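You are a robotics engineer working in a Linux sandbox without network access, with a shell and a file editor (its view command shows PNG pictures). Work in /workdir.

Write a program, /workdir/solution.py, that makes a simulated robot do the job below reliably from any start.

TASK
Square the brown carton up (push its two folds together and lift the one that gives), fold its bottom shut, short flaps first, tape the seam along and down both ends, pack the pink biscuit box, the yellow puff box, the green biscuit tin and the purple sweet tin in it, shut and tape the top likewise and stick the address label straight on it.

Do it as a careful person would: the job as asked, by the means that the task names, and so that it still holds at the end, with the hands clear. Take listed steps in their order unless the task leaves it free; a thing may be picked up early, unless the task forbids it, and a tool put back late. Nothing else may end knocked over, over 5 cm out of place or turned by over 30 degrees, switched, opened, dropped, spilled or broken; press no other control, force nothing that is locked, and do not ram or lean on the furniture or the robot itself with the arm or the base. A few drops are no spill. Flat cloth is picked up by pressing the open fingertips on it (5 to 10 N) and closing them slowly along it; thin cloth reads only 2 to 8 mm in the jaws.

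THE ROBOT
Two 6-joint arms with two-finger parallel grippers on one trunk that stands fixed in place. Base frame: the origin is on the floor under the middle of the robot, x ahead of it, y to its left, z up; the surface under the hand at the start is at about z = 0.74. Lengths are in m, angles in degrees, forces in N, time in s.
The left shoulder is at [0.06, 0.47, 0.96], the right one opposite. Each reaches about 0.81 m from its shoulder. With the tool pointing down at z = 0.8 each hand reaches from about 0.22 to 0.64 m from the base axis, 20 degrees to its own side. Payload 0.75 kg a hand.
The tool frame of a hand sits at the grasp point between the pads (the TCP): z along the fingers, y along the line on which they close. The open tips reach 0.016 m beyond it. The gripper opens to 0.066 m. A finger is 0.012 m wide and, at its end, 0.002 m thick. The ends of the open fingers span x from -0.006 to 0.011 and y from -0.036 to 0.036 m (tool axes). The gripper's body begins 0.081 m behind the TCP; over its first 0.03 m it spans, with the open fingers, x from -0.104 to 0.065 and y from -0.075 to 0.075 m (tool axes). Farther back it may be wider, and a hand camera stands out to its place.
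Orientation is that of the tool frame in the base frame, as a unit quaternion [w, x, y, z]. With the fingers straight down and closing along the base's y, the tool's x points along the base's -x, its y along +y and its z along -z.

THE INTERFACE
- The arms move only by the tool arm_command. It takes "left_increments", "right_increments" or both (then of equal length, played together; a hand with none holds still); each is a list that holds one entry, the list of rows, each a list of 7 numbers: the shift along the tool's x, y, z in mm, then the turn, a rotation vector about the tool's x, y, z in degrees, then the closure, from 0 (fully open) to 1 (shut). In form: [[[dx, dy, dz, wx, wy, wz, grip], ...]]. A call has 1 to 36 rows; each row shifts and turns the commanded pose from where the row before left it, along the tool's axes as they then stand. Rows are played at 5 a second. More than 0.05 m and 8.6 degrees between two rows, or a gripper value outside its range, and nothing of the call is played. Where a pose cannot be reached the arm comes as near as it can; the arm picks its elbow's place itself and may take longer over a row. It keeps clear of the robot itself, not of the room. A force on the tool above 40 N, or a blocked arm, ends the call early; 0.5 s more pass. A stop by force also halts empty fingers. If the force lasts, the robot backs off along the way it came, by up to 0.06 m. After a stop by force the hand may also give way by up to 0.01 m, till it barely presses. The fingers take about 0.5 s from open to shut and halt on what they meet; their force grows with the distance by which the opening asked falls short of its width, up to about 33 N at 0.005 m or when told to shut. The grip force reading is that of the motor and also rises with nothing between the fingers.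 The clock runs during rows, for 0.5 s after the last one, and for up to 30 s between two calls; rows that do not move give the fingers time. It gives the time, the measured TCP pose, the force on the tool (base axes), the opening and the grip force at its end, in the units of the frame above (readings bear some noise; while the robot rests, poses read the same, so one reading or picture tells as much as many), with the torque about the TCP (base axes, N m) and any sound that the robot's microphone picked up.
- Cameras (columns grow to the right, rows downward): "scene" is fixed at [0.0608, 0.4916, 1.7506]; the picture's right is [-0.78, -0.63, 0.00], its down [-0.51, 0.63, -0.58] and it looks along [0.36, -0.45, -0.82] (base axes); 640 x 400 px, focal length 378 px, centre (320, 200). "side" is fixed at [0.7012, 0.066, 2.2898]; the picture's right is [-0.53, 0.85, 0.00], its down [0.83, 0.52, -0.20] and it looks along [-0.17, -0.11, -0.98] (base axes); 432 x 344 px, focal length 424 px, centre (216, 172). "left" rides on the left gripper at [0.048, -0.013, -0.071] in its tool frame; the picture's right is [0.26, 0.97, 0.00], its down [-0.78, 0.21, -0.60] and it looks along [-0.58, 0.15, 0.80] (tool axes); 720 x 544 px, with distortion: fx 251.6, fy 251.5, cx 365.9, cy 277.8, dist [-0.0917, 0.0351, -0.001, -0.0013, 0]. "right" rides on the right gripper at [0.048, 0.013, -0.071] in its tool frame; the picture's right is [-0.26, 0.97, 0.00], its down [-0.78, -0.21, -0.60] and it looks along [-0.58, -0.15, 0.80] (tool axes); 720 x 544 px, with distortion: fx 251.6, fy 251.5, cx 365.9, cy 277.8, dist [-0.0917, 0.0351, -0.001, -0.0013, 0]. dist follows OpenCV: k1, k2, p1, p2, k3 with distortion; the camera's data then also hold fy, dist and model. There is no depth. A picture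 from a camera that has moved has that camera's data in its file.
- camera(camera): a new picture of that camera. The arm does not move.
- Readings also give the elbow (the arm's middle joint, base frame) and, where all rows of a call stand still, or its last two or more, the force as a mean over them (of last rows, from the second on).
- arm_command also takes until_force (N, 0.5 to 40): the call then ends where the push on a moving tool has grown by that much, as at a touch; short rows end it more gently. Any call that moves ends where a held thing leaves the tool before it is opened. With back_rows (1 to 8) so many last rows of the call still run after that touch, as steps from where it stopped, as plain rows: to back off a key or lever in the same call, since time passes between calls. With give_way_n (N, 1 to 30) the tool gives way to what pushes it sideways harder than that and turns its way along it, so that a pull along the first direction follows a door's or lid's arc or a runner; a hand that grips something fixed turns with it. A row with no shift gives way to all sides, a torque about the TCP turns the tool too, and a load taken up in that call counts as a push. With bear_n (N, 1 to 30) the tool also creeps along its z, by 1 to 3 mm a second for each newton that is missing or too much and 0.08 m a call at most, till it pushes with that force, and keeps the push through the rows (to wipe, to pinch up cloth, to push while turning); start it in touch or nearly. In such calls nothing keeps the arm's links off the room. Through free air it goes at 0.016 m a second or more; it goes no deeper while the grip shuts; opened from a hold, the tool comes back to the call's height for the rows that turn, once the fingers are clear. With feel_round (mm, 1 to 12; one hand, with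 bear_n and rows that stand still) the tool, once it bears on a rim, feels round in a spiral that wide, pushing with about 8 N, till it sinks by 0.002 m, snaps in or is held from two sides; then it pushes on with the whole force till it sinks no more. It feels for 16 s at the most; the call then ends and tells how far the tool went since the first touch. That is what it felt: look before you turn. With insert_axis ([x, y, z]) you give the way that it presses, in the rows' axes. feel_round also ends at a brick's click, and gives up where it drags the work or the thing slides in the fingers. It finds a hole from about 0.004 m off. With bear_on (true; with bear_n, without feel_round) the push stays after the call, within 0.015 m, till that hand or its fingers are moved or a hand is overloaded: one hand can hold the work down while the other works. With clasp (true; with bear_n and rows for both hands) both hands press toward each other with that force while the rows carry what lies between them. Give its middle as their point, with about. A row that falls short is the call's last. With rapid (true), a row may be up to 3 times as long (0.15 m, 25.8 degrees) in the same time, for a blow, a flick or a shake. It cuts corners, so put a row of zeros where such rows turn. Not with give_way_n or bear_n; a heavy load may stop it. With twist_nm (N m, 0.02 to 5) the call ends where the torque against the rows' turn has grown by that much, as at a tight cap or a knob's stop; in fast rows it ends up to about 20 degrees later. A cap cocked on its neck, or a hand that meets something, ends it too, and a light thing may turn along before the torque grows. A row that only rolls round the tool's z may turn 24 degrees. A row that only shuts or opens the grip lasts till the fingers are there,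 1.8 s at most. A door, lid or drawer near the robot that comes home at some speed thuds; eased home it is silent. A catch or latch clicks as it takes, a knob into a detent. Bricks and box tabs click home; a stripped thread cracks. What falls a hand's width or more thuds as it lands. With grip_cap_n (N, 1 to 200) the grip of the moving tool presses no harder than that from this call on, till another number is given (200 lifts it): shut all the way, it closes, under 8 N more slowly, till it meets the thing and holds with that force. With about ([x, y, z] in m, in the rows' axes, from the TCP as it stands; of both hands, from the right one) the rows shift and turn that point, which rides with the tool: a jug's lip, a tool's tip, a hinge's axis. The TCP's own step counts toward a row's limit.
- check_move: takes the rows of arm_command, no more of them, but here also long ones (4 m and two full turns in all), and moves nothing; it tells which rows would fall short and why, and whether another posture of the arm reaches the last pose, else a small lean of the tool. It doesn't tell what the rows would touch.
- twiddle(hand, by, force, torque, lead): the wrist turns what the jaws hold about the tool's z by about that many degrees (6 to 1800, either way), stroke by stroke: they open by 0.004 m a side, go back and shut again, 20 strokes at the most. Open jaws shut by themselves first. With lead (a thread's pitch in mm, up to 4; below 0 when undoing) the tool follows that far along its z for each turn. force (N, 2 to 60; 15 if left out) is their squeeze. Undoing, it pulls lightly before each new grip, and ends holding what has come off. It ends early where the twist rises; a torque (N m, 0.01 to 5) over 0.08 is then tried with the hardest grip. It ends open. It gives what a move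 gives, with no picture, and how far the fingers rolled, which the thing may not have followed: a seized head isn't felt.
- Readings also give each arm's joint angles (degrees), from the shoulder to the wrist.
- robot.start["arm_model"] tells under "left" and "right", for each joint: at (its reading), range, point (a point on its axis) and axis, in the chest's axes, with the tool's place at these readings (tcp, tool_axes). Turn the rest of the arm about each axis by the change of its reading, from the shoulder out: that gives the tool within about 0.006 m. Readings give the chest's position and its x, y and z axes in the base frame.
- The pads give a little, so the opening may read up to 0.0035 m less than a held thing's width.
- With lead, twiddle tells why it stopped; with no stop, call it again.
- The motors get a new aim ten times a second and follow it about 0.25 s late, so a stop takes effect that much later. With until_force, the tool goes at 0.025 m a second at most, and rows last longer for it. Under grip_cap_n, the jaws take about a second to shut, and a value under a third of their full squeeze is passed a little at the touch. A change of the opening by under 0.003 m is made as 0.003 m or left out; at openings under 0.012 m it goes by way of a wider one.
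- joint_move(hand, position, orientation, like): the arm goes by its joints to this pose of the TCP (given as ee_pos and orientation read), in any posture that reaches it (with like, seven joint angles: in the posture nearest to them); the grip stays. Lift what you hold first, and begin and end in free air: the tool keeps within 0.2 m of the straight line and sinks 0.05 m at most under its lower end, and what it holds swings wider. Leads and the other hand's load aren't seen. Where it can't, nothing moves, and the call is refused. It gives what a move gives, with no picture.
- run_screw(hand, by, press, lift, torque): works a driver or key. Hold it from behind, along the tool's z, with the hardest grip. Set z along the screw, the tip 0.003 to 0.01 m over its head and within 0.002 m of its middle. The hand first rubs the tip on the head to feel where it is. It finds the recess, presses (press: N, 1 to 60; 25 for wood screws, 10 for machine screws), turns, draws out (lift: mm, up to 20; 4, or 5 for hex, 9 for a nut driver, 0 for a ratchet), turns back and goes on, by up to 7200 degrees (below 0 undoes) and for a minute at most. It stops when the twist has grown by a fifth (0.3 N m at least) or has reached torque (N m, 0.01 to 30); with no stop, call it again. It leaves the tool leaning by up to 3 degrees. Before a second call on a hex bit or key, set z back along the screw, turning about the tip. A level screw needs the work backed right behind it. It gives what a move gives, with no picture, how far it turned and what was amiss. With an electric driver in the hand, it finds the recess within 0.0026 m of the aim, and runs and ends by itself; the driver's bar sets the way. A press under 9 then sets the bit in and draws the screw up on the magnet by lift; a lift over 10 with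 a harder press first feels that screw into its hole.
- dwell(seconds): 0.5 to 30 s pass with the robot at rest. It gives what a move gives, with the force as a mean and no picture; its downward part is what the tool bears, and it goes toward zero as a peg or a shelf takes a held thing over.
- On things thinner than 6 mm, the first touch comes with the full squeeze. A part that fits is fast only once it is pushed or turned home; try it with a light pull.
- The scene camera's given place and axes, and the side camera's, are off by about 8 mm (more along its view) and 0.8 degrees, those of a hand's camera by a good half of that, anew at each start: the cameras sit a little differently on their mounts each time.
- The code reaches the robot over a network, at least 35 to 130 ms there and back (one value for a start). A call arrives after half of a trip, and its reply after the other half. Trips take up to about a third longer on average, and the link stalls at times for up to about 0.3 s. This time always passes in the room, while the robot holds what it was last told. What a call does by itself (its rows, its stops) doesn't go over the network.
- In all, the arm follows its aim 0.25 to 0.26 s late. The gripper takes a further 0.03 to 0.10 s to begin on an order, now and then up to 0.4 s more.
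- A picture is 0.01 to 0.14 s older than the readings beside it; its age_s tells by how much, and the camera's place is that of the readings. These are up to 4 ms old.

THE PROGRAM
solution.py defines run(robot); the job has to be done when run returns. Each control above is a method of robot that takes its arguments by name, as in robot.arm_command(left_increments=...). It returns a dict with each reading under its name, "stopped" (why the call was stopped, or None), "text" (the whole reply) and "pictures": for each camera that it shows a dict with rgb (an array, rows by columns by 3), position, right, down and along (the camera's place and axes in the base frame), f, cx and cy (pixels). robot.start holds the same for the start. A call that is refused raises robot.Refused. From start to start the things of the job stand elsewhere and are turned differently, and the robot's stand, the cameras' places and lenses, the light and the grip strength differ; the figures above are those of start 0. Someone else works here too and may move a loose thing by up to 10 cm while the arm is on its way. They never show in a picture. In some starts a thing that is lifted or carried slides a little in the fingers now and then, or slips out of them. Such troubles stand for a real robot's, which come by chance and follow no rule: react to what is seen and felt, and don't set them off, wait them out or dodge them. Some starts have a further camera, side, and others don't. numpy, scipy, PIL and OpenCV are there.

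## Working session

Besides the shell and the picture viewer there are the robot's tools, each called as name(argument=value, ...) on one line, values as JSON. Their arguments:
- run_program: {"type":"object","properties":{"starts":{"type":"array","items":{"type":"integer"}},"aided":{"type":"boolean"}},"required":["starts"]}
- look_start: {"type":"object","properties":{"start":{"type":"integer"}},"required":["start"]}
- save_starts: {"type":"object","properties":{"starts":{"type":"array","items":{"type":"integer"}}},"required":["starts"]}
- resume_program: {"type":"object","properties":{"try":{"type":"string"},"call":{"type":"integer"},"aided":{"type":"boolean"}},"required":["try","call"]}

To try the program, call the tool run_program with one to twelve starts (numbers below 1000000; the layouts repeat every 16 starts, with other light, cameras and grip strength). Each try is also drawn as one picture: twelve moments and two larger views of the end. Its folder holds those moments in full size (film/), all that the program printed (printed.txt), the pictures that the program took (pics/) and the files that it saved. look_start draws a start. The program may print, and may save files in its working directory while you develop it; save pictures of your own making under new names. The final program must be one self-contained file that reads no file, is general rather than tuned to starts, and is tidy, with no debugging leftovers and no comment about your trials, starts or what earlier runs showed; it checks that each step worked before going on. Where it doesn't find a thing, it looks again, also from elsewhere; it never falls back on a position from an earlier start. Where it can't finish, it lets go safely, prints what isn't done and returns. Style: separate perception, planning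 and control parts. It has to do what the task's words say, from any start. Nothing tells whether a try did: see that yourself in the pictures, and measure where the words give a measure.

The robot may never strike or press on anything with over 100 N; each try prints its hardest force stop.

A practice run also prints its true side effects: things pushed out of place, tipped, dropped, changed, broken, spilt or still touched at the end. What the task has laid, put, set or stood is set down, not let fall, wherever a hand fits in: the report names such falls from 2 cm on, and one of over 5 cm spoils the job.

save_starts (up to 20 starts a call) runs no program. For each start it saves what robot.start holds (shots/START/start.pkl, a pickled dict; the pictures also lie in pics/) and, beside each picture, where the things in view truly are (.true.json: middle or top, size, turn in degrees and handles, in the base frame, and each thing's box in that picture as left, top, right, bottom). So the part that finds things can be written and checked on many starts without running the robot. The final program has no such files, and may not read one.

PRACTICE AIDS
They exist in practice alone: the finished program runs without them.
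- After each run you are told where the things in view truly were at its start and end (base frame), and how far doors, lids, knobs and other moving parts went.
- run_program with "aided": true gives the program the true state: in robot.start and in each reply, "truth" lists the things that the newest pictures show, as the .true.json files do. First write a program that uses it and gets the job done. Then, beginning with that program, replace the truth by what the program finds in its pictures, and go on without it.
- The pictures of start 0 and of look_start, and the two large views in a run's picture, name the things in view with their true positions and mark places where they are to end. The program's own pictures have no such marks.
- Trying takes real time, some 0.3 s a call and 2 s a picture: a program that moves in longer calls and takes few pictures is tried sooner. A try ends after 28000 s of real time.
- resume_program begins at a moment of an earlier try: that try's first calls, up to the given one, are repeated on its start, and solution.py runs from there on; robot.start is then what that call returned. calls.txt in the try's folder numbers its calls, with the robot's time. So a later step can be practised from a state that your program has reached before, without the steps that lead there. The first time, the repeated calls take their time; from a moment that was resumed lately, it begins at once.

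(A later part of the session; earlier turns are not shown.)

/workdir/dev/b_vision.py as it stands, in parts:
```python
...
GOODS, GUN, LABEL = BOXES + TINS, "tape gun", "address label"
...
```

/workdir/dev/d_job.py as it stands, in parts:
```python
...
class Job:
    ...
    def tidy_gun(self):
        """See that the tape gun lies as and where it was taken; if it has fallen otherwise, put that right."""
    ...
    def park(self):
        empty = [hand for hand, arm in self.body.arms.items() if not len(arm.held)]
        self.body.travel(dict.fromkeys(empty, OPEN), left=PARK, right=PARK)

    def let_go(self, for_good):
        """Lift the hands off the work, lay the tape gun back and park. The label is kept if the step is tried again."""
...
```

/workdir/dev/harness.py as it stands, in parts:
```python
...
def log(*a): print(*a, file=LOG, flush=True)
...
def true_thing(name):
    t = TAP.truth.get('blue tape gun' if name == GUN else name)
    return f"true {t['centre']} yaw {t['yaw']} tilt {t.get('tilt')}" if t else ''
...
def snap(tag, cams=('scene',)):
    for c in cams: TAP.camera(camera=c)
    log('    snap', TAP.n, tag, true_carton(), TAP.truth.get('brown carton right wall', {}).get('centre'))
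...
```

```bash
cd /workdir/dev; grep "> take_gun\|> tidy_gun" ../runs/135_start406/log.txt ../runs/135_start408/log.txt ../runs/127_start217/log.txt ../runs/127_start218/log.txt ../runs/127_start227/log.txt | cut -c1-120; ls ../runs/135_start406 | grep state | tr '\n' ' '; head -12 ../runs/128_start227/log.txt | cut -c1-170; head -8 ../runs/129_start217/log.txt | cut -c1-170;  head -8 ../runs/130_start218/log.txt | cut -c1-170; sed -n 330,412p d_job.py
```

```text
../runs/135_start406/log.txt:  > tidy_gun  call 224 t=334
../runs/135_start406/log.txt:  > take_gun  call 234 t=343
../runs/135_start406/log.txt:  > tidy_gun  call 281 t=452
../runs/135_start408/log.txt:  > tidy_gun  call 229 t=325
../runs/135_start408/log.txt:  > take_gun  call 239 t=333
../runs/135_start408/log.txt:  > tidy_gun  call 286 t=438
../runs/135_start408/log.txt:  > tidy_gun  call 316 t=480
../runs/135_start408/log.txt:  > take_gun  call 344 t=507
../runs/135_start408/log.txt:  > tidy_gun  call 391 t=612
../runs/127_start217/log.txt:  > tidy_gun  call 224 t=349
../runs/127_start217/log.txt:  > take_gun  call 234 t=358
../runs/127_start217/log.txt:  > tidy_gun  call 281 t=467
../runs/127_start217/log.txt:  > tidy_gun  call 425 t=723
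../runs/127_start217/log.txt:  > take_gun  call 435 t=732
../runs/127_start217/log.txt:  > tidy_gun  call 482 t=840
../runs/127_start218/log.txt:  > tidy_gun  call 229 t=323
../runs/127_start218/log.txt:  > take_gun  call 239 t=330
../runs/127_start218/log.txt:  > tidy_gun  call 286 t=433
../runs/127_start218/log.txt:  > tidy_gun  call 451 t=701
../runs/127_start218/log.txt:  > take_gun  call 461 t=708
../runs/127_start218/log.txt:  > tidy_gun  call 508 t=810
../runs/127_start227/log.txt:  > tidy_gun  call 230 t=323
../runs/127_start227/log.txt:  > take_gun  call 240 t=331
../runs/127_start227/log.txt:  > tidy_gun  call 266 t=381
../runs/127_start227/log.txt:  > tidy_gun  call 288 t=417
../runs/127_start227/log.txt:  > tidy_gun  call 304 t=442
state_000.pkl state_102.pkl state_110.pkl state_114.pkl state_128.pkl state_156.pkl state_182.pkl state_193.pkl state_213.pkl state_224.pkl state_234.pkl state_246.pkl state_275.pkl state_281.pkl state_284.pkl state_290.pkl state_294.pkl state_307.pkl state_321.pkl state_332.pkl state_344.pkl state_352.pkl state_354.pkl state_377.pkl state_385.pkl state_389.pkl state_399.pkl state_407.pkl state_409.pkl state_419.pkl state_427.pkl state_430.pkl state_442.pkl state_450.pkl state_452.pkl state_483.pkl state_491.pkl state_493.pkl state_524.pkl state_532.pkl state_534.pkl state_565.pkl state_573.pkl state_576.pkl state_586.pkl state_594.pkl state_596.pkl state_611.pkl state_619.pkl state_621.pkl state_652.pkl state_660.pkl state_662.pkl state_693.pkl state_701.pkl state_704.pkl state_716.pkl state_724.pkl state_726.pkl state_757.pkl state_765.pkl state_767.pkl state_798.pkl state_806.pkl state_808.pkl state_839.pkl state_847.pkl state_end.pkl   > park  call 263 t=374
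  > tidy_gun  call 266 t=381
    thing 269 tape gun None true [0.664, -0.244, 0.789] yaw 140.0 tilt 90
    thing 272 tape gun None true [0.664, -0.244, 0.789] yaw 140.0 tilt 90
    thing 275 tape gun (array([ 0.666, -0.233,  0.79 ]), 150, [-1, 0]) true [0.664, -0.244, 0.789] yaw 140.0 tilt 90
  > lead_gun  call 275 t=392
  TROUBLE 279 the tape gun is not in the fingers [('lead_gun', 1772), ('require', 1398)]
    279  l p [0.394 0.349 1.009] err [0.3 0.4 0.8] F [0.8, -1.0, -0.3] w 0.066
    279  r p [ 0.654 -0.209  0.871] err [ 9.6 13.6 35.9] F [-2.1, 0.4, 20.6] w 0.0
  > let_go  call 279 t=404
  > park  call 287 t=413
  > tidy_gun  call 288 t=415
  > take_gun  call 234 t=358
    thing 237 tape gun (array([ 0.364, -0.37 ,  0.769]), 10, [0, 1]) true [0.36, -0.37, 0.769] yaw 10.0 tilt 0
    thing 241 tape gun (array([ 0.362, -0.368,  0.769]), 9, [0, 1]) true [0.36, -0.37, 0.769] yaw 10.0 tilt 0
    245 DROP l p [ 0.358 -0.012  0.93 ] err [-2.  -2.4  0.4] F [-1.5, 0.6, 12.5] w 0.0648
    245 DROP r p [ 0.443 -0.399  0.937] err [-0.2  1.8 -0.5] F [1.1, 0.5, -1.5] w 0.0217
  TROUBLE 246 dropped [('take_gun', 1730), ('move', 1310), ('play', 1254), ('slipping', 2224)]
    246  l p [ 0.358 -0.012  0.93 ] err [-2.  -2.4  0.4] F [-0.1, 0.0, 13.5] w 0.0648
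    246  r p [ 0.443 -0.401  0.937] err [ 0.2  0.2 -0.5] F [1.0, 0.0, 0.3] w 0.0657
  > take_gun  call 239 t=330
    thing 242 tape gun (array([ 0.458, -0.373,  0.769]), 10, [0, 1]) true [0.46, -0.37, 0.769] yaw 10.0 tilt 0
    thing 246 tape gun (array([ 0.455, -0.373,  0.769]), 9, [0, 1]) true [0.46, -0.37, 0.769] yaw 10.0 tilt 0
    251 DROP l p [ 0.361 -0.018  0.931] err [-1.3 -0.4  1. ] F [-1.5, 1.8, 12.6] w 0.0652
    251 DROP r p [ 0.556 -0.435  1.036] err [ 1.1 -0.8 -6.6] F [0.5, -0.3, -8.2] w 0.0218
      ! 252 356.9 heard: thud
  TROUBLE 252 dropped [('take_gun', 1732), ('move', 1310), ('play', 1254), ('slipping', 2224)]
    252  l p [ 0.361 -0.018  0.931] err [-1.3 -0.4  0.9] F [-1.0, 0.8, 12.9] w 0.0652
        self.tidy_gun()
        carton = self.see_carton(self.carton.with_flaps(45, 45, 95, 95), spread=(3, 12, 12, 0, 0))
        if min(carton.flaps[:2]) > 78 and self.seam_is_taped():
            return
        if not is_near(carton.middle, TAPING_PLACE, 0.03, 10):
            self.drag_carton(TAPING_PLACE)
        rim = self.carton.rim
        body.approach(0.1, {"left": OPEN}, left=[rim @ astride_seam(up) for up in (0.09, 0.03, 0)])
        body.press(left=-12 * Z)
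        body.move(0.05, left=rim @ astride_seam(0))
        require((self.left.pose - self.left.goal)[2, 3] < 0.014, "the long flaps do not go down")
        self.expect(self.carton.with_flaps(*shut))
        rim = self.see_carton(spread=(2, 0, 0, 0, 0), hands=["right"]).rim
        self.take_gun()
        self.lanes.rotate(-self.lane_tried)
        self.lane_tried = True
        self.run_tape(rim)
        self.put_gun_back()
        self.tidy_gun()
        require(self.seam_is_taped(), "the tape does not cover the seam and both ends")

    def take_gun(self):
        body, right = self.body, self.right
        for _ in range(3):
            gun = self.see_thing(GUN)
            require(lies_properly(gun), "the tape gun does not lie on its proper side")
            grasp, above = gun_grasp(gun, right.offsets)
            raising = gun_raising(shifted(gun, -0.05 * X))
            body.approach(0.1, {"right": closure(0.05)},
                          right=[above, blend(above, grasp, 0.45), grasp, *raising, raised(raising[-1], 0.15)])
            seen = find_thing(body.views("right")[0], GUN, gun)
            if seen is not None and is_near(seen, gun, 0.014, 5):
                break
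            body.move(0.1, right=above)
        else:
            raise Trouble("the tape gun is not seen under the fingers")
        body.move(0.06, right=gun_grasp(blend(gun, seen, 0.5), right.offsets)[0])
        self.gun_home = shifted(gun, -np.clip(gun[1, 3] + 0.375, 0, 0.02) * Y)
        body.hold(5, cap=FIRM, right=SHUT)
        require(0.019 < right.width < 0.026, "the handle of the tape gun is not in the fingers")
        right.held = GUN_OUTLINE
        body.move(0.05, right=raising[0])
        right.load = (0.25, np.zeros(3))
        body.move(0.1, right=raising[1:])
        right.load = GUN_LOAD
        body.move(0.12, right=raised(raising[-1], 0.15))
        require(0.02 < right.width < 0.0227, "the tape gun does not sit straight in the fingers")

    def put_gun_back(self):
        body, right = self.body, self.right
        gun = self.things[GUN] = shifted(self.gun_home, -0.005 * X)
        grasp, above = gun_grasp(gun, right.offsets)
        lowering = gun_raising(shifted(gun, -0.045 * X))[::-1]
        body.approach(0.15, right=[raised(lowering[0], 0.17), raised(lowering[0], 0.01), *lowering, grasp])
        right.load = (0.25, np.zeros(3))
        body.move(0.1, right=lowering)
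        body.move(0.05, right=grasp)
        right.held, right.load = NOTHING, NO_LOAD
        body.hold(6, right=[SHUT, SHUT, closure(0.05)])
        body.move(0.1, right=[grasp @ pose(-0.05 * Z), above])

    def tidy_gun(self):
        """See that the tape gun lies as and where it was taken; if it has fallen otherwise, put that right."""
        if self.gun_home is None:
            return
        turning_place = flat_pose(self.gun_home[0, 3] / 2 + 0.19, -0.35, 10, 0) @ GUN_OVERTURNED
        obstacles = [self.body.obstacles["carton"], *obstacles_among({LABEL: self.things[LABEL]})]
        for _ in range(8):
            gun = self.see_thing(GUN)
            place = self.gun_home if gun[2, 2] > 0 else turning_place
            if is_on_edge(gun):
                self.lead(GUN, gun_righting(gun, self.gun_home, obstacles), ROLL_WIDTHS)
            elif is_leaning(gun) or not is_near(gun, place, 0.02, 10):
                self.lead(GUN, gun_dragging(gun, place, obstacles), HANDLE_WIDTHS)
            elif place is turning_place:
                self.lead(GUN, gun_rolling(gun), HANDLE_WIDTHS)
            else:
                self.gun_home = None
                return
        raise Trouble("the tape gun is not back in its place")

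    def run_tape(self, rim):
        """Roll the tape up the right end, along the seam and down the left end, and cut it by tipping the gun."""
```

```bash
cd /workdir/dev; ls ../runs/127_start227 | grep state | tr '\n' ' '; cat > /tmp/x.py <<'EOF'
RESUME='/workdir/runs/127_start227/state_263.pkl'
def EXPERIMENT(j):
    j.park()
    for _ in range(4):
        try: j.tidy_gun(); break
        except Trouble: j.let_go(False)
    snap('end'); log(true_thing(GUN)); j.park()
EOF
./mk /tmp/x.py
```

```text
state_000.pkl state_102.pkl state_116.pkl state_120.pkl state_135.pkl state_163.pkl state_188.pkl state_199.pkl state_219.pkl state_230.pkl state_240.pkl state_252.pkl state_255.pkl state_263.pkl state_266.pkl state_275.pkl state_279.pkl state_287.pkl state_288.pkl state_291.pkl state_295.pkl state_303.pkl state_304.pkl state_307.pkl state_311.pkl state_319.pkl state_end.pkl 
```

resume_program(try="127_start227", call=263, aided=true)

```text
start 227: the program ran to its end; ended at 471 s after 45 calls; force stops 0; side effects: none; picture: runs/146_start227/film.png
truly, at the start (base frame, m): brown carton middle [0.458, 0.082, 0.742], turned -90.0 degrees; pink biscuit box middle [0.493, 0.305, 0.766], turned 55.0 degrees; brown carton inside top [0.416, 0.082, 0.818], turned -90.0 degrees; yellow puff box middle [0.414, 0.36, 0.766], turned 55.0 degrees; green biscuit tin middle [0.555, 0.393, 0.766], turned 55.0 degrees; purple sweet tin middle [0.477, 0.448, 0.766], turned 55.0 degrees; address label middle [0.666, -0.426, 0.815], turned -98.0 degrees; brown carton back bottom flap middle [0.372, -0.068, 0.751], turned to 0.0 degrees (shut 90.0, open 0.0); brown carton back wall middle [0.458, -0.068, 0.751], turned to 178.0 degrees (shut 90.0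, open 0.0); brown carton front bottom flap middle [0.372, 0.082, 0.742], turned to 0.0 degrees (shut 90.0, open 0.0); brown carton left bottom flap middle [0.376, 0.117, 0.748], turned to 0.0 degrees (shut 90.0, open 0.0); brown carton back top flap middle [0.544, -0.068, 0.751], turned to 0.0 degrees (shut 90.0, open 0.0); brown carton left wall middle [0.458, 0.117, 0.748], turned to 2.0 degrees (shut 90.0, open 0.0); brown carton front top flap middle [0.545, 0.082, 0.742], turned to 0.0 degrees (shut 90.0, open 0.0); brown carton left top flap middle [0.541, 0.117, 0.748], turned to 0.0 degrees (shut 90.0, open 0.0); order board middle [0.479, 0.369, 0.744], turned 55.0 degrees
truly, at the end (base frame, m): brown carton middle [0.333, -0.096, 0.864], turned -33.0 degrees; pink biscuit box middle [0.493, 0.305, 0.766], turned 55.0 degrees; yellow puff box middle [0.414, 0.36, 0.766], turned 55.0 degrees; green biscuit tin middle [0.555, 0.393, 0.766], turned 55.0 degrees; purple sweet tin middle [0.477, 0.448, 0.766], turned 55.0 degrees; address label middle [0.666, -0.426, 0.815], turned -98.0 degrees; blue tape gun middle [0.461, -0.403, 0.769], turned 10.0 degrees; order board middle [0.479, 0.369, 0.744], turned 55.0 degrees; brown carton front bottom flap middle [0.349, -0.07, 0.935], turned to 53.4 degrees (shut 90.0, open 0.0); brown carton right bottom flap middle [0.44, -0.072, 0.903], turned to 97.6 degrees (shut 90.0, open 0.0); brown carton right wall middle [0.471, -0.094, 0.864], turned to 87.4 degrees (shut 90.0, open 0.0); brown carton back wall middle [0.421, 0.03, 0.864], turned to 92.6 degrees (shut 90.0, open 0.0); brown carton back bottom flap middle [0.405, 0.004, 0.935], turned to 53.3 degrees (shut 90.0, open 0.0); brown carton front top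 flap middle [0.333, -0.095, 0.778], turned to 1.1 degrees (shut 90.0, open 0.0); brown carton right top flap middle [0.47, -0.093, 0.782], turned to 1.2 degrees (shut 90.0, open 0.0); brown carton left bottom flap middle [0.314, 0.006, 0.904], turned to 97.1 degrees (shut 90.0, open 0.0)
truly, parts that move: brown carton back bottom flap turns from 90 (shut) to 0 (open) degrees: 0 at the start, 0 to 90.5 on the way, 53.3 at the end; brown carton back wall turns from 90 (shut) to 0 (open) degrees: 178 at the start, 45 to 178 on the way, 92.6 at the end; brown carton front bottom flap turns from 90 (shut) to 0 (open) degrees: 0 at the start, 0 to 90.5 on the way, 53.4 at the end; brown carton left bottom flap turns from 90 (shut) to 0 (open) degrees: 0 at the start, -0.1 to 164.7 on the way, 97.1 at the end; brown carton back top flap turns from 90 (shut) to 0 (open) degrees: 0 at the start, 0 to 3.4 on the way, 0.4 at the end; brown carton left wall turns from 90 (shut) to 0 (open) degrees: 2 at the start, 2 to 135 on the way, 87.4 at the end; brown carton front top flap turns from 90 (shut) to 0 (open) degrees: 0 at the start, -1 to 1.3 on the way, 1.1 at the end; brown carton left top flap turns from 90 (shut) to 0 (open) degrees: 0 at the start, 0 to 0 on the way, 0 at the end
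```

```bash
cd /workdir/dev; ./mk final; cd ..; wc solution.py; awk 'length>120{print FILENAME": "FNR": "length}' solution.py; cat > /tmp/lint.py <<'EOF'
import ast,re,builtins,collections
src=open('/workdir/solution.py').read(); t=ast.parse(src)
defs=set()
for n in t.body:
    if isinstance(n,(ast.FunctionDef,ast.ClassDef)): defs.add(n.name)
    if isinstance(n,ast.ClassDef): defs|={m.name for m in n.body if isinstance(m,ast.FunctionDef)}
    if isinstance(n,ast.Assign): defs|={x.id for tg in n.targets for x in ast.walk(tg) if isinstance(x,ast.Name)}
    if isinstance(n,(ast.Import,ast.ImportFrom)): defs|={(a.asname or a.name) for a in n.names}
loads=collections.Counter([x.id for x in ast.walk(t) if isinstance(x,ast.Name) and isinstance(x.ctx,ast.Load)]+[x.attr for x in ast.walk(t) if isinstance(x,ast.Attribute) and isinstance(x.ctx,ast.Load)])
print('unused top-level:',sorted(d for d in defs if not loads[d] and not d.startswith('__') and d!='run'))
stores={x.id for x in ast.walk(t) if isinstance(x,ast.Name) and isinstance(x.ctx,ast.Store)}|{a.arg for x in ast.walk(t) if isinstance(x,ast.arguments) for a in x.args+x.kwonlyargs+[v for v in (x.vararg,x.kwarg) if v]}|{x.name for x in ast.walk(t) if isinstance(x,(ast.FunctionDef,ast.ExceptHandler))}
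print('undefined:',sorted({x.id for x in ast.walk(t) if isinstance(x,ast.Name) and isinstance(x.ctx,ast.Load)}-defs-stores-set(dir(builtins))))
for f in ast.walk(t):
    if isinstance(f,ast.FunctionDef):
        st={x.id for x in ast.walk(f) if isinstance(x,ast.Name) and isinstance(x.ctx,ast.Store)}|{a.arg for a in f.args.args}
        ld={x.id for x in ast.walk(f) if isinstance(x,ast.Name) and isinstance(x.ctx,ast.Load)}
        u=st-ld-{'_','self'}
        if u: print('unused in',f.name,u)
print([l for l in src.split('\n') if re.search(r'truth|open\(|pickle|print\(|TODO|debug|start \d|trial',l)])
EOF
python3 /tmp/lint.py; sed -n 1,22p solution.py; sed -n '/^    def pack/,/^    def stick_label/p' solution.py; sed -n '/^    def park/,$p' solution.py
```

```text
  2236  13257 109224 solution.py
unused top-level: ['least_squares']
undefined: []
['                trial = overlap(best + step)', '                if trial > score:', '                    score, best = trial, best + step', '        trial = vias + chance.normal(size=(chance.choice([1, 2]), 6)) * spread * (chance.random((2, 6)) < 0.5)', '        if cost(trial) < least:', '            vias, least = trial, cost(trial)', '                self.pop_open(*next(self.squeezes))', '    def pop_open(self, opening, force):', '                print(f"Trouble in trying to {what}: {trouble}")', '            print("Not done:", "; ".join(what for what, _ in steps[number:]))', '    print("The carton is packed, taped and labelled.")']
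"""Erect a flat carton, tape its bottom, pack four things in it, tape its top and stick a label on it.

The parts below: geometry and kinematics; perception (models fitted to the hand cameras' pictures); planning (free
routes, and the hands' poses for each piece of work); control (rows for the soft arms); and the job, step by step.
Lengths are in m, angles in degrees, forces in N. Poses are 4 x 4 matrices in the base frame unless said otherwise.
"""

import re
from collections import Counter, deque
from contextlib import suppress
from functools import partial
from itertools import cycle

import cv2
import numpy as np
from scipy.ndimage import map_coordinates
from scipy.optimize import least_squares
from scipy.spatial.transform import Rotation

# ======================================================================
# Geometry and kinematics
# ======================================================================
    def pack(self, name):
        body, left, rim = self.body, self.left, self.see_carton().rim
        body.travel(right=PARK)
        hold, size, place = gripping_goods(name), size_of(name), place_in_carton(name)
        way_in = [within_reach("left", rim @ shifted(place, (-inward * place[0, 3], 0, up)) @ hold, 0.585)
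                  for inward, up in ((1, 0.1 - place[2, 3] + size[2]), (0.6, 0.1), (0.1, 0.02), (0, 0))]
        fallen_in = self.see_in_carton(name) if self.grips[name] else None
        if fallen_in is not None:
            if not (self.grips[name] == 1 and lies_properly(fallen_in) and is_in_carton(fallen_in, rim, 0.035)):
                return      # it is packed as it lies: the fingers don't get at it

        for looks_left in (2, 1, 0):
            thing = self.see_goods(name) if fallen_in is None else fallen_in
            grasp = goods_grasp(name, thing, rim)
            body.approach(0.15, {"left": OPEN}, left=[within_reach("left", raised(grasp, 0.13)), raised(grasp, 0.05),
                                                      grasp, *carrying(grasp, way_in[0]), *way_in])
            seen = find_goods(body.views("left")[0], name, [thing[2, 3] - size[2]], thing)
            if seen is not None and lies_properly(seen) and is_near(goods_grasp(name, seen, rim), grasp, 0.015, 10):
                grasp = goods_grasp(name, seen, rim)
                break
            if looks_left:
                body.move(0.15, left=within_reach("left", raised(grasp, 0.13)))
        self.grips[name] += 1
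        body.move(0.06, left=[raised(grasp, 0.03), grasp])
        body.hold(6, cap=GENTLE, left=SHUT)
        require(abs(left.width - size[1] + 0.001) < 0.004, f"the {name} is not in the fingers")
        left.held = block(inv(hold), size, (0, 0, -size[2] / 2))
        body.move(0.13, left=[*carrying(grasp, way_in[0]), *way_in[:2]])
        require(left.width > size[1] - 0.006, f"the {name} has slipped out")
        body.move(0.08, left=way_in[2])
        body.move(0.04, left=way_in[3])
        require(left.width > size[1] - 0.006, f"the {name} has slipped out")
        left.held = NOTHING
        body.hold(3, left=closure(size[1] + 0.007))
        body.move(0.1, left=way_in[2::-1])

    def see_in_carton(self, name):
        """Where in the carton a box or tin lies, or None."""
        rim = self.carton.rim
        floors = rim[2, 3] + INNER_FLOOR + np.array([0] if name in BOXES else [BOX_SIZE[2], 0])
        for azimuth in (0, -50):
            place = find_goods(self.look("left", (*rim[:2, 3], floors[0]), azimuth, 0, 0.33), name, floors)
            if place is not None and is_in_carton(place, rim):
                return place
        return None

    def see_goods(self, name):
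        """Measure a box or tin. If it has fallen beside the carton or on its side, that is put right first."""
        carton = self.body.obstacles["carton"]
        others = obstacles_among({other: self.things[other] for other in GOODS[GOODS.index(name) + 1:]})
        for _ in range(5):
            place = self.see_thing(name)
            grasps = ([goods_grasp(name, place, self.carton.rim)] if lies_properly(place) else
                      [place @ grip for grip in grips_on(name, place)])
            if all(crowding_by(carton, grasp) for grasp in grasps):
                self.draw_aside(name, place)
            elif lies_properly(place):
                return place
            else:
                self.lead(name, goods_righting(name, place, self.surveyed[name], [carton, *others]), GOODS_HEIGHTS)
        raise Trouble(f"the {name} does not come to lie flat and free")

    def draw_aside(self, name, place):
        body, tips = self.body, partial(on_top_of, name, place)
        body.approach(0.08, {"left": closure(0.015)}, left=[tips(0.04, 0.09), tips(0, 0.008), tips(0.06, 0)])
        body.press(left=-4 * Z)
        body.move(0.03, left=[tips(0, 0), tips(0.06, 0)])
        body.press(left=0)
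        body.move(0.08, left=tips(0.06, 0.08))
        self.things[name] = shifted(place, 0.06 * Y)

    def stick_label(self):
    def park(self):
        empty = [hand for hand, arm in self.body.arms.items() if not len(arm.held)]
        self.body.travel(dict.fromkeys(empty, OPEN), left=PARK, right=PARK)

    def let_go(self, for_good):
        """Lift the hands off the work, lay the tape gun back and park. The label is kept if the step is tried again."""
        body = self.body
        body.press(left=0, right=0)
        for hand, arm in body.arms.items():
            arm.push_point = FINGERTIP
            if not (arm.held is GUN_OUTLINE and arm.width > 0.015 or arm.held is LABEL_OUTLINE and not for_good):
                arm.held, arm.load = NOTHING, NO_LOAD
                body.hold(3, **{hand: closure(arm.width + 0.014)})
            for height in (0.03, 0.05, 0.06):
                with suppress(Trouble):
                    body.move(0.1, **{hand: within_reach(hand, raised(arm.goal, height))})
        if self.right.held is GUN_OUTLINE:
            self.put_gun_back()
        self.park()


def run(robot):
    job = Job(robot)
    steps = job.steps()
    for number, (what, step) in enumerate(steps):
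        for tries_left in (3, 2, 1, 0):
            try:
                step()
                break
            except (Trouble, robot.Refused) as trouble:
                print(f"Trouble in trying to {what}: {trouble}")
                with suppress(Trouble, robot.Refused):
                    job.let_go(for_good=not tries_left)
        else:
            print("Not done:", "; ".join(what for what, _ in steps[number:]))
            return
    print("The carton is packed, taped and labelled.")
```

```bash
cd /workdir/dev; grep -n least_squares a_geom.py b_*.py c_control.py d_job.py z_run.py harness.py; sed -i '/^from scipy.optimize import least_squares$/d' a_geom.py; ./mk final; python3 /tmp/lint.py | head -2; cp a_geom.py b_vision.py b_zplan.py c_control.py d_job.py z_run.py bak5/; cp ../solution.py final_147.py; cd ..; python3 -c "import solution; print(solution.run)"; rm -rf __pycache__
```

```text
a_geom.py:17:from scipy.optimize import least_squares
unused top-level: []
undefined: []
<function run at 0x7f20e194b600>
```

run_program(starts=[320,321,322,323,324,325,326,327,328,329])

```text
start 320: the program ran to its end; ended at 1392 s after 841 calls; force stops 0; side effects: none; picture: runs/147_start320/film.png
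truly, at the start (base frame, m): brown carton middle [0.378, -0.036, 0.742], turned -94.0 degrees; pink biscuit box middle [0.341, 0.322, 0.766], turned -27.0 degrees; brown carton inside top [0.336, -0.033, 0.818], turned -94.0 degrees; yellow puff box middle [0.384, 0.407, 0.766], turned -27.0 degrees; green biscuit tin middle [0.437, 0.273, 0.766], turned -27.0 degrees; purple sweet tin middle [0.481, 0.359, 0.766], turned -27.0 degrees; address label middle [0.613, -0.431, 0.815], turned -90.0 degrees; brown carton left wall middle [0.381, -0.001, 0.748], turned to 2.0 degrees (shut 90.0, open 0.0); brown carton front bottom flap middle [0.292, -0.029, 0.742], turned to 0.0 degrees (shut 90.0, open 0.0); brown carton left bottom flap middle [0.299, 0.005, 0.748], turned to 0.0 degrees (shut 90.0, open 0.0); brown carton back wall middle [0.367, -0.185, 0.751], turned to 178.0 degrees (shut 90.0, open 0.0); brown carton back bottom flap middle [0.281, -0.179, 0.751], turned to 0.0 degrees (shut 90.0, open 0.0); brown carton left top flap middle [0.463, -0.007, 0.748], turned to 0.0 degrees (shut 90.0, open 0.0); brown carton front top flap middle [0.464, -0.042, 0.742], turned to 0.0 degrees (shut 90.0, open 0.0); brown carton back top flap middle [0.453, -0.192, 0.751], turned to 0.0 degrees (shut 90.0, open 0.0); order board middle [0.403, 0.344, 0.744], turned -27.0 degrees
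truly, at the end (base frame, m): brown carton middle [0.449, 0.024, 0.79], turned -39.0 degrees; pink biscuit box middle [0.424, -0.007, 0.765], turned -40.0 degrees; brown carton inside top [0.4, -0.035, 0.748], turned -39.0 degrees; green biscuit tin middle [0.424, -0.016, 0.802], turned 23.0 degrees; address label middle [0.383, -0.058, 0.84], turned 51.0 degrees; blue tape gun middle [0.421, -0.405, 0.769], turned 14.0 degrees; order board middle [0.403, 0.344, 0.744], turned -27.0 degrees; brown carton right top flap middle [0.459, -0.085, 0.829], turned to 97.1 degrees (shut 90.0, open 0.0); brown carton back top flap middle [0.381, -0.069, 0.838], turned to 90.4 degrees (shut 90.0, open 0.0); brown carton back wall middle [0.357, -0.099, 0.79], turned to 92.6 degrees (shut 90.0, open 0.0); brown carton right wall middle [0.489, -0.108, 0.79], turned to 87.4 degrees (shut 90.0, open 0.0); label feeder middle [0.586, -0.522, 0.777], turned -25.0 degrees; brown carton front top flap middle [0.425, -0.005, 0.838], turned to 90.5 degrees (shut 90.0, open 0.0); brown carton left top flap middle [0.346, 0.011, 0.829], turned to 97.6 degrees (shut 90.0, open 0.0); brown carton back bottom flap middle [0.381, -0.069, 0.742], turned to 90.0 degrees (shut 90.0, open 0.0); brown carton left wall middle [0.316, 0.034, 0.79], turned to 87.4 degrees (shut 90.0, open 0.0)
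truly, parts that move: brown carton left wall turns from 90 (shut) to 0 (open) degrees: 2 at the start, 2 to 135 on the way, 87.4 at the end; brown carton front bottom flap turns from 90 (shut) to 0 (open) degrees: 0 at the start, 0 to 90.5 on the way, 90 at the end; brown carton left bottom flap turns from 90 (shut) to 0 (open) degrees: 0 at the start, 0 to 172 on the way, 89.7 at the end; brown carton back wall turns from 90 (shut) to 0 (open) degrees: 178 at the start, 45 to 178 on the way, 92.6 at the end; brown carton back bottom flap turns from 90 (shut) to 0 (open) degrees: 0 at the start, 0 to 90.5 on the way, 90 at the end; brown carton left top flap turns from 90 (shut) to 0 (open) degrees: 0 at the start, 0 to 162.8 on the way, 97.6 at the end; brown carton front top flap turns from 90 (shut) to 0 (open) degrees: 0 at the start, -67.8 to 90.5 on the way, 90.5 at the end; brown carton back top flap turns from 90 (shut) to 0 (open) degrees: 0 at the start, -65.2 to 90.5 on the way, 90.4 at the end
Trouble in trying to tape the bottom: stopped in row 6 (right hand): the held thing left the tool; the commanded pose is now the measured one
Trouble in trying to tape the bottom: the fingers do not pass round the tape gun
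Trouble in trying to tape the bottom: the tape does not cover the seam and both ends
The carton is packed, taped and labelled.

start 321: the program ran to its end; ended at 899 s after 554 calls; force stops 0; side effects: none; picture: runs/147_start321/film.png
truly, at the start (base frame, m): brown carton middle [0.481, 0.003, 0.742], turned -82.0 degrees; pink biscuit box middle [0.494, 0.38, 0.766], turned 162.0 degrees; brown carton inside top [0.439, -0.003, 0.818], turned -82.0 degrees; yellow puff box middle [0.465, 0.289, 0.766], turned 162.0 degrees; green biscuit tin middle [0.391, 0.413, 0.766], turned 162.0 degrees; purple sweet tin middle [0.362, 0.322, 0.766], turned 162.0 degrees; address label middle [0.674, -0.299, 0.815], turned -92.0 degrees; brown carton left bottom flap middle [0.394, 0.026, 0.748], turned to 0.0 degrees (shut 90.0, open 0.0); brown carton front bottom flap middle [0.395, -0.01, 0.742], turned to 0.0 degrees (shut 90.0, open 0.0); brown carton back bottom flap middle [0.417, -0.158, 0.751], turned to 0.0 degrees (shut 90.0, open 0.0); brown carton left wall middle [0.475, 0.038, 0.748], turned to 2.0 degrees (shut 90.0, open 0.0); order board middle [0.437, 0.348, 0.744], turned 162.0 degrees; brown carton back wall middle [0.502, -0.145, 0.751], turned to 178.0 degrees (shut 90.0, open 0.0); brown carton left top flap middle [0.557, 0.05, 0.748], turned to 0.0 degrees (shut 90.0, open 0.0); brown carton right wall middle [0.507, -0.18, 0.744], turned to 2.0 degrees (shut 90.0, open 0.0); brown carton front top flap middle [0.566, 0.016, 0.742], turned to 0.0 degrees (shut 90.0, open 0.0)
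truly, at the end (base frame, m): brown carton middle [0.435, 0.024, 0.79], turned -36.0 degrees; pink biscuit box middle [0.415, -0.007, 0.765], turned 141.0 degrees; green biscuit tin middle [0.413, -0.016, 0.802], turned -143.0 degrees; address label middle [0.376, -0.063, 0.84], turned 54.0 degrees; blue tape gun middle [0.464, -0.372, 0.769], turned 8.0 degrees; order board middle [0.436, 0.348, 0.744], turned 162.0 degrees; brown carton back top flap middle [0.373, -0.073, 0.838], turned to 90.4 degrees (shut 90.0, open 0.0); brown carton right top flap middle [0.452, -0.085, 0.83], turned to 96.8 degrees (shut 90.0, open 0.0); brown carton back wall middle [0.35, -0.104, 0.79], turned to 92.6 degrees (shut 90.0, open 0.0); brown carton right wall middle [0.483, -0.106, 0.79], turned to 87.4 degrees (shut 90.0, open 0.0); brown carton front top flap middle [0.413, -0.007, 0.838], turned to 90.4 degrees (shut 90.0, open 0.0); brown carton back bottom flap middle [0.373, -0.073, 0.742], turned to 90.0 degrees (shut 90.0, open 0.0); label feeder middle [0.7, -0.3, 0.777], turned -92.0 degrees; brown carton left top flap middle [0.334, 0.004, 0.829], turned to 97.2 degrees (shut 90.0, open 0.0); brown carton left wall middle [0.302, 0.025, 0.79], turned to 87.4 degrees (shut 90.0, open 0.0); brown carton front bottom flap middle [0.413, -0.007, 0.742], turned to 90.0 degrees (shut 90.0, open 0.0)
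truly, parts that move: brown carton left bottom flap turns from 90 (shut) to 0 (open) degrees: 0 at the start, 0 to 164.3 on the way, 89.7 at the end; brown carton front bottom flap turns from 90 (shut) to 0 (open) degrees: 0 at the start, 0 to 90.5 on the way, 90 at the end; brown carton back bottom flap turns from 90 (shut) to 0 (open) degrees: 0 at the start, 0 to 90.5 on the way, 90 at the end; brown carton left wall turns from 90 (shut) to 0 (open) degrees: 2 at the start, 2 to 135 on the way, 87.4 at the end; brown carton back wall turns from 90 (shut) to 0 (open) degrees: 178 at the start, 45 to 178 on the way, 92.6 at the end; brown carton left top flap turns from 90 (shut) to 0 (open) degrees: 0 at the start, 0 to 168.1 on the way, 97.2 at the end; brown carton right wall turns from 90 (shut) to 0 (open) degrees: 2 at the start, 2 to 135 on the way, 87.4 at the end; brown carton front top flap turns from 90 (shut) to 0 (open) degrees: 0 at the start, -67.9 to 90.5 on the way, 90.4 at the end
The carton is packed, taped and labelled.

start 322: the program ran to its end; ended at 1797 s after 1010 calls; force stops 1, the hardest at 41 N; side effects: none; picture: runs/147_start322/film.png
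truly, at the start (base frame, m): brown carton middle [0.45, 0.045, 0.742], turned -90.0 degrees; pink biscuit box middle [0.372, 0.39, 0.766], turned -90.0 degrees; brown carton inside top [0.407, 0.045, 0.818], turned -90.0 degrees; yellow puff box middle [0.468, 0.39, 0.766], turned -90.0 degrees; green biscuit tin middle [0.372, 0.282, 0.766], turned -90.0 degrees; purple sweet tin middle [0.468, 0.282, 0.766], turned -90.0 degrees; address label middle [0.654, -0.345, 0.815], turned -90.0 degrees; order board middle [0.42, 0.345, 0.744], turned -90.0 degrees; brown carton back bottom flap middle [0.363, -0.105, 0.751], turned to 0.0 degrees (shut 90.0, open 0.0); brown carton front bottom flap middle [0.363, 0.045, 0.742], turned to 0.0 degrees (shut 90.0, open 0.0); brown carton left bottom flap middle [0.367, 0.08, 0.748], turned to 0.0 degrees (shut 90.0, open 0.0); brown carton back wall middle [0.449, -0.105, 0.751], turned to 178.0 degrees (shut 90.0, open 0.0); brown carton right wall middle [0.449, -0.14, 0.744], turned to 2.0 degrees (shut 90.0, open 0.0); brown carton left wall middle [0.45, 0.08, 0.748], turned to 2.0 degrees (shut 90.0, open 0.0); brown carton back top flap middle [0.536, -0.105, 0.751], turned to 0.0 degrees (shut 90.0, open 0.0); brown carton front top flap middle [0.536, 0.045, 0.742], turned to 0.0 degrees (shut 90.0, open 0.0)
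truly, at the end (base frame, m): brown carton middle [0.448, 0.024, 0.79], turned -40.0 degrees; pink biscuit box middle [0.427, -0.009, 0.765], turned -39.0 degrees; yellow puff box middle [0.379, -0.062, 0.765], turned -39.0 degrees; green biscuit tin middle [0.423, -0.014, 0.802], turned -40.0 degrees; purple sweet tin middle [0.384, -0.061, 0.802], turned -39.0 degrees; address label middle [0.384, -0.053, 0.84], turned 50.0 degrees; order board middle [0.42, 0.345, 0.744], turned -90.0 degrees; blue tape gun middle [0.497, -0.375, 0.769], turned 0.0 degrees; brown carton right top flap middle [0.456, -0.084, 0.83], turned to 96.6 degrees (shut 90.0, open 0.0); brown carton back top flap middle [0.376, -0.066, 0.838], turned to 90.6 degrees (shut 90.0, open 0.0); brown carton right wall middle [0.486, -0.107, 0.79], turned to 89.1 degrees (shut 90.0, open 0.0); brown carton back wall middle [0.352, -0.096, 0.79], turned to 90.9 degrees (shut 90.0, open 0.0); label feeder middle [0.68, -0.345, 0.777], turned -90.0 degrees; brown carton front top flap middle [0.424, -0.006, 0.838], turned to 90.6 degrees (shut 90.0, open 0.0); brown carton left top flap middle [0.343, 0.011, 0.83], turned to 95.8 degrees (shut 90.0, open 0.0); brown carton back bottom flap middle [0.376, -0.066, 0.742], turned to 90.0 degrees (shut 90.0, open 0.0)
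truly, parts that move: brown carton back bottom flap turns from 90 (shut) to 0 (open) degrees: 0 at the start, 0 to 90.6 on the way, 90 at the end; brown carton front bottom flap turns from 90 (shut) to 0 (open) degrees: 0 at the start, 0 to 90.7 on the way, 90 at the end; brown carton left bottom flap turns from 90 (shut) to 0 (open) degrees: 0 at the start, 0 to 165.1 on the way, 89.7 at the end; brown carton back wall turns from 90 (shut) to 0 (open) degrees: 178 at the start, 45 to 178 on the way, 90.9 at the end; brown carton right wall turns from 90 (shut) to 0 (open) degrees: 2 at the start, 2 to 135 on the way, 89.1 at the end; brown carton left wall turns from 90 (shut) to 0 (open) degrees: 2 at the start, 2 to 135 on the way, 89.1 at the end; brown carton back top flap turns from 90 (shut) to 0 (open) degrees: 0 at the start, -69.5 to 90.7 on the way, 90.6 at the end; brown carton front top flap turns from 90 (shut) to 0 (open) degrees: 0 at the start, -67.1 to 90.6 on the way, 90.6 at the end
Trouble in trying to tape the bottom: stopped in row 6 (right hand): the force on the tool passed its limit at 41 N (the readings are from after the stop); the commanded pose is now the measured one
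Trouble in trying to tape the bottom: the tape does not cover the seam and both ends
Trouble in trying to tape the top: the roller is not on top of the carton
Trouble in trying to tape the top: the tape does not cover the seam and both ends
Trouble in trying to tape the top: the tape does not cover the seam and both ends
The carton is packed, taped and labelled.

start 323: the program ran to its end; ended at 932 s after 567 calls; force stops 0; side effects: none; picture: runs/147_start323/film.png
truly, at the start (base frame, m): brown carton middle [0.458, 0.082, 0.742], turned -90.0 degrees; pink biscuit box middle [0.493, 0.305, 0.766], turned 55.0 degrees; brown carton inside top [0.416, 0.082, 0.818], turned -90.0 degrees; yellow puff box middle [0.414, 0.36, 0.766], turned 55.0 degrees; green biscuit tin middle [0.555, 0.393, 0.766], turned 55.0 degrees; purple sweet tin middle [0.477, 0.448, 0.766], turned 55.0 degrees; address label middle [0.666, -0.426, 0.815], turned -98.0 degrees; order board middle [0.479, 0.369, 0.744], turned 55.0 degrees; brown carton back bottom flap middle [0.372, -0.068, 0.751], turned to 0.0 degrees (shut 90.0, open 0.0); brown carton back wall middle [0.458, -0.068, 0.751], turned to 178.0 degrees (shut 90.0, open 0.0); brown carton front bottom flap middle [0.372, 0.082, 0.742], turned to 0.0 degrees (shut 90.0, open 0.0); brown carton left bottom flap middle [0.376, 0.117, 0.748], turned to 0.0 degrees (shut 90.0, open 0.0); brown carton left wall middle [0.458, 0.117, 0.748], turned to 2.0 degrees (shut 90.0, open 0.0); brown carton back top flap middle [0.544, -0.068, 0.751], turned to 0.0 degrees (shut 90.0, open 0.0); brown carton left top flap middle [0.541, 0.117, 0.748], turned to 0.0 degrees (shut 90.0, open 0.0);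 brown carton front top flap middle [0.545, 0.082, 0.742], turned to 0.0 degrees (shut 90.0, open 0.0)
truly, at the end (base frame, m): brown carton middle [0.451, 0.014, 0.79], turned -40.0 degrees; pink biscuit box middle [0.43, -0.017, 0.765], turned 138.0 degrees; brown carton inside top [0.401, -0.044, 0.748], turned -40.0 degrees; yellow puff box middle [0.38, -0.07, 0.765], turned 139.0 degrees; green biscuit tin middle [0.426, -0.025, 0.802], turned 104.0 degrees; purple sweet tin middle [0.385, -0.07, 0.802], turned 105.0 degrees; address label middle [0.385, -0.068, 0.84], turned 50.0 degrees; blue tape gun middle [0.457, -0.409, 0.769], turned 6.0 degrees; order board middle [0.479, 0.369, 0.744], turned 55.0 degrees; brown carton right top flap middle [0.459, -0.095, 0.828], turned to 99.5 degrees (shut 90.0, open 0.0); brown carton back top flap middle [0.381, -0.078, 0.838], turned to 90.5 degrees (shut 90.0, open 0.0); brown carton back wall middle [0.356, -0.107, 0.79], turned to 92.5 degrees (shut 90.0, open 0.0); brown carton right wall middle [0.489, -0.119, 0.79], turned to 87.5 degrees (shut 90.0, open 0.0); brown carton front top flap middle [0.426, -0.015, 0.838], turned to 90.5 degrees (shut 90.0, open 0.0); brown carton back bottom flap middle [0.381, -0.078, 0.742], turned to 90.0 degrees (shut 90.0, open 0.0); brown carton left top flap middle [0.348, 0.003, 0.828], turned to 99.6 degrees (shut 90.0, open 0.0)
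truly, parts that move: brown carton back bottom flap turns from 90 (shut) to 0 (open) degrees: 0 at the start, -1.4 to 90.5 on the way, 90 at the end; brown carton back wall turns from 90 (shut) to 0 (open) degrees: 178 at the start, 45 to 178 on the way, 92.5 at the end; brown carton front bottom flap turns from 90 (shut) to 0 (open) degrees: 0 at the start, -1.5 to 90.5 on the way, 90 at the end; brown carton left bottom flap turns from 90 (shut) to 0 (open) degrees: 0 at the start, 0 to 169.7 on the way, 89.7 at the end; brown carton left wall turns from 90 (shut) to 0 (open) degrees: 2 at the start, 2 to 135 on the way, 87.5 at the end; brown carton back top flap turns from 90 (shut) to 0 (open) degrees: 0 at the start, -72.1 to 90.6 on the way, 90.5 at the end; brown carton left top flap turns from 90 (shut) to 0 (open) degrees: 0 at the start, 0 to 169.7 on the way, 99.6 at the end; brown carton front top flap turns from 90 (shut) to 0 (open) degrees: 0 at the start, -69.5 to 90.6 on the way, 90.5 at the end
The carton is packed, taped and labelled.

start 324: the program ran to its end; ended at 961 s after 576 calls; force stops 0; side effects: none; picture: runs/147_start324/film.png
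truly, at the start (base frame, m): brown carton middle [0.497, 0.041, 0.742], turned -128.0 degrees; pink biscuit box middle [0.5, 0.385, 0.766], turned 125.0 degrees; brown carton inside top [0.463, 0.067, 0.818], turned -128.0 degrees; yellow puff box middle [0.422, 0.329, 0.766], turned 125.0 degrees; green biscuit tin middle [0.438, 0.473, 0.766], turned 125.0 degrees; purple sweet tin middle [0.359, 0.417, 0.766], turned 125.0 degrees; address label middle [0.663, -0.33, 0.815], turned -89.0 degrees; brown carton back bottom flap middle [0.337, -0.025, 0.751], turned to 0.0 degrees (shut 90.0, open 0.0); brown carton back wall middle [0.405, -0.078, 0.751], turned to 178.0 degrees (shut 90.0, open 0.0); order board middle [0.435, 0.394, 0.744], turned 125.0 degrees; brown carton back top flap middle [0.473, -0.13, 0.751], turned to 0.0 degrees (shut 90.0, open 0.0); brown carton front bottom flap middle [0.428, 0.094, 0.742], turned to 0.0 degrees (shut 90.0, open 0.0); brown carton left bottom flap middle [0.453, 0.119, 0.748], turned to 0.0 degrees (shut 90.0, open 0.0); brown carton left wall middle [0.518, 0.069, 0.748], turned to 2.0 degrees (shut 90.0, open 0.0); brown carton front top flap middle [0.565, -0.012, 0.742], turned to 0.0 degrees (shut 90.0, open 0.0); brown carton left top flap middle [0.583, 0.018, 0.748], turned to 0.0 degrees (shut 90.0, open 0.0)
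truly, at the end (base frame, m): brown carton middle [0.449, 0.019, 0.79], turned -40.0 degrees; pink biscuit box middle [0.428, -0.015, 0.765], turned 139.0 degrees; brown carton inside top [0.4, -0.04, 0.748], turned -40.0 degrees; yellow puff box middle [0.381, -0.066, 0.765], turned 140.0 degrees; green biscuit tin middle [0.425, -0.017, 0.802], turned 175.0 degrees; purple sweet tin middle [0.387, -0.067, 0.802], turned 176.0 degrees; address label middle [0.387, -0.063, 0.84], turned 50.0 degrees; blue tape gun middle [0.466, -0.428, 0.769], turned 9.0 degrees; order board middle [0.435, 0.394, 0.744], turned 125.0 degrees; brown carton right top flap middle [0.458, -0.091, 0.83], turned to 96.9 degrees (shut 90.0, open 0.0); brown carton back top flap middle [0.38, -0.074, 0.838], turned to 90.4 degrees (shut 90.0, open 0.0); brown carton back wall middle [0.356, -0.103, 0.79], turned to 92.5 degrees (shut 90.0, open 0.0); brown carton right wall middle [0.488, -0.114, 0.79], turned to 87.5 degrees (shut 90.0, open 0.0); label feeder middle [0.689, -0.329, 0.777], turned -89.0 degrees; brown carton front top flap middle [0.425, -0.01, 0.838], turned to 90.4 degrees (shut 90.0, open 0.0); brown carton back bottom flap middle [0.38, -0.074, 0.742], turned to 90.0 degrees (shut 90.0, open 0.0)
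truly, parts that move: brown carton back bottom flap turns from 90 (shut) to 0 (open) degrees: 0 at the start, -1.4 to 90.5 on the way, 90 at the end; brown carton back wall turns from 90 (shut) to 0 (open) degrees: 178 at the start, 45 to 178 on the way, 92.5 at the end; brown carton back top flap turns from 90 (shut) to 0 (open) degrees: 0 at the start, -73 to 90.5 on the way, 90.4 at the end; brown carton front bottom flap turns from 90 (shut) to 0 (open) degrees: 0 at the start, -1.5 to 90.5 on the way, 90 at the end; brown carton left bottom flap turns from 90 (shut) to 0 (open) degrees: 0 at the start, -0.4 to 164.3 on the way, 89.7 at the end; brown carton left wall turns from 90 (shut) to 0 (open) degrees: 2 at the start, 2 to 135 on the way, 87.5 at the end; brown carton front top flap turns from 90 (shut) to 0 (open) degrees: 0 at the start, -67.5 to 90.5 on the way, 90.4 at the end; brown carton left top flap turns from 90 (shut) to 0 (open) degrees: 0 at the start, 0 to 165.6 on the way, 95.6 at the end
The carton is packed, taped and labelled.

start 325: the program ran to its end; ended at 1496 s after 869 calls; force stops 0; side effects: none; picture: runs/147_start325/film.png
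truly, at the start (base frame, m): brown carton middle [0.361, 0.01, 0.742], turned -92.0 degrees; pink biscuit box middle [0.347, 0.359, 0.766], turned -81.0 degrees; brown carton inside top [0.319, 0.011, 0.818], turned -92.0 degrees; yellow puff box middle [0.442, 0.374, 0.766], turned -81.0 degrees; green biscuit tin middle [0.364, 0.252, 0.766], turned -81.0 degrees; purple sweet tin middle [0.459, 0.267, 0.766], turned -81.0 degrees; address label middle [0.57, -0.331, 0.815], turned -89.0 degrees; order board middle [0.402, 0.322, 0.744], turned -81.0 degrees; brown carton left bottom flap middle [0.28, 0.048, 0.748], turned to 0.0 degrees (shut 90.0, open 0.0); brown carton front bottom flap middle [0.274, 0.013, 0.742], turned to 0.0 degrees (shut 90.0, open 0.0); brown carton left wall middle [0.362, 0.045, 0.748], turned to 2.0 degrees (shut 90.0, open 0.0); brown carton back bottom flap middle [0.269, -0.137, 0.751], turned to 0.0 degrees (shut 90.0, open 0.0); brown carton back wall middle [0.355, -0.14, 0.751], turned to 178.0 degrees (shut 90.0, open 0.0); brown carton left top flap middle [0.444, 0.042, 0.748], turned to 0.0 degrees (shut 90.0, open 0.0); brown carton right bottom flap middle [0.272, -0.172, 0.744], turned to -0.0 degrees (shut 90.0, open 0.0); brown carton front top flap middle [0.447, 0.007, 0.742], turned to 0.0 degrees (shut 90.0, open 0.0)
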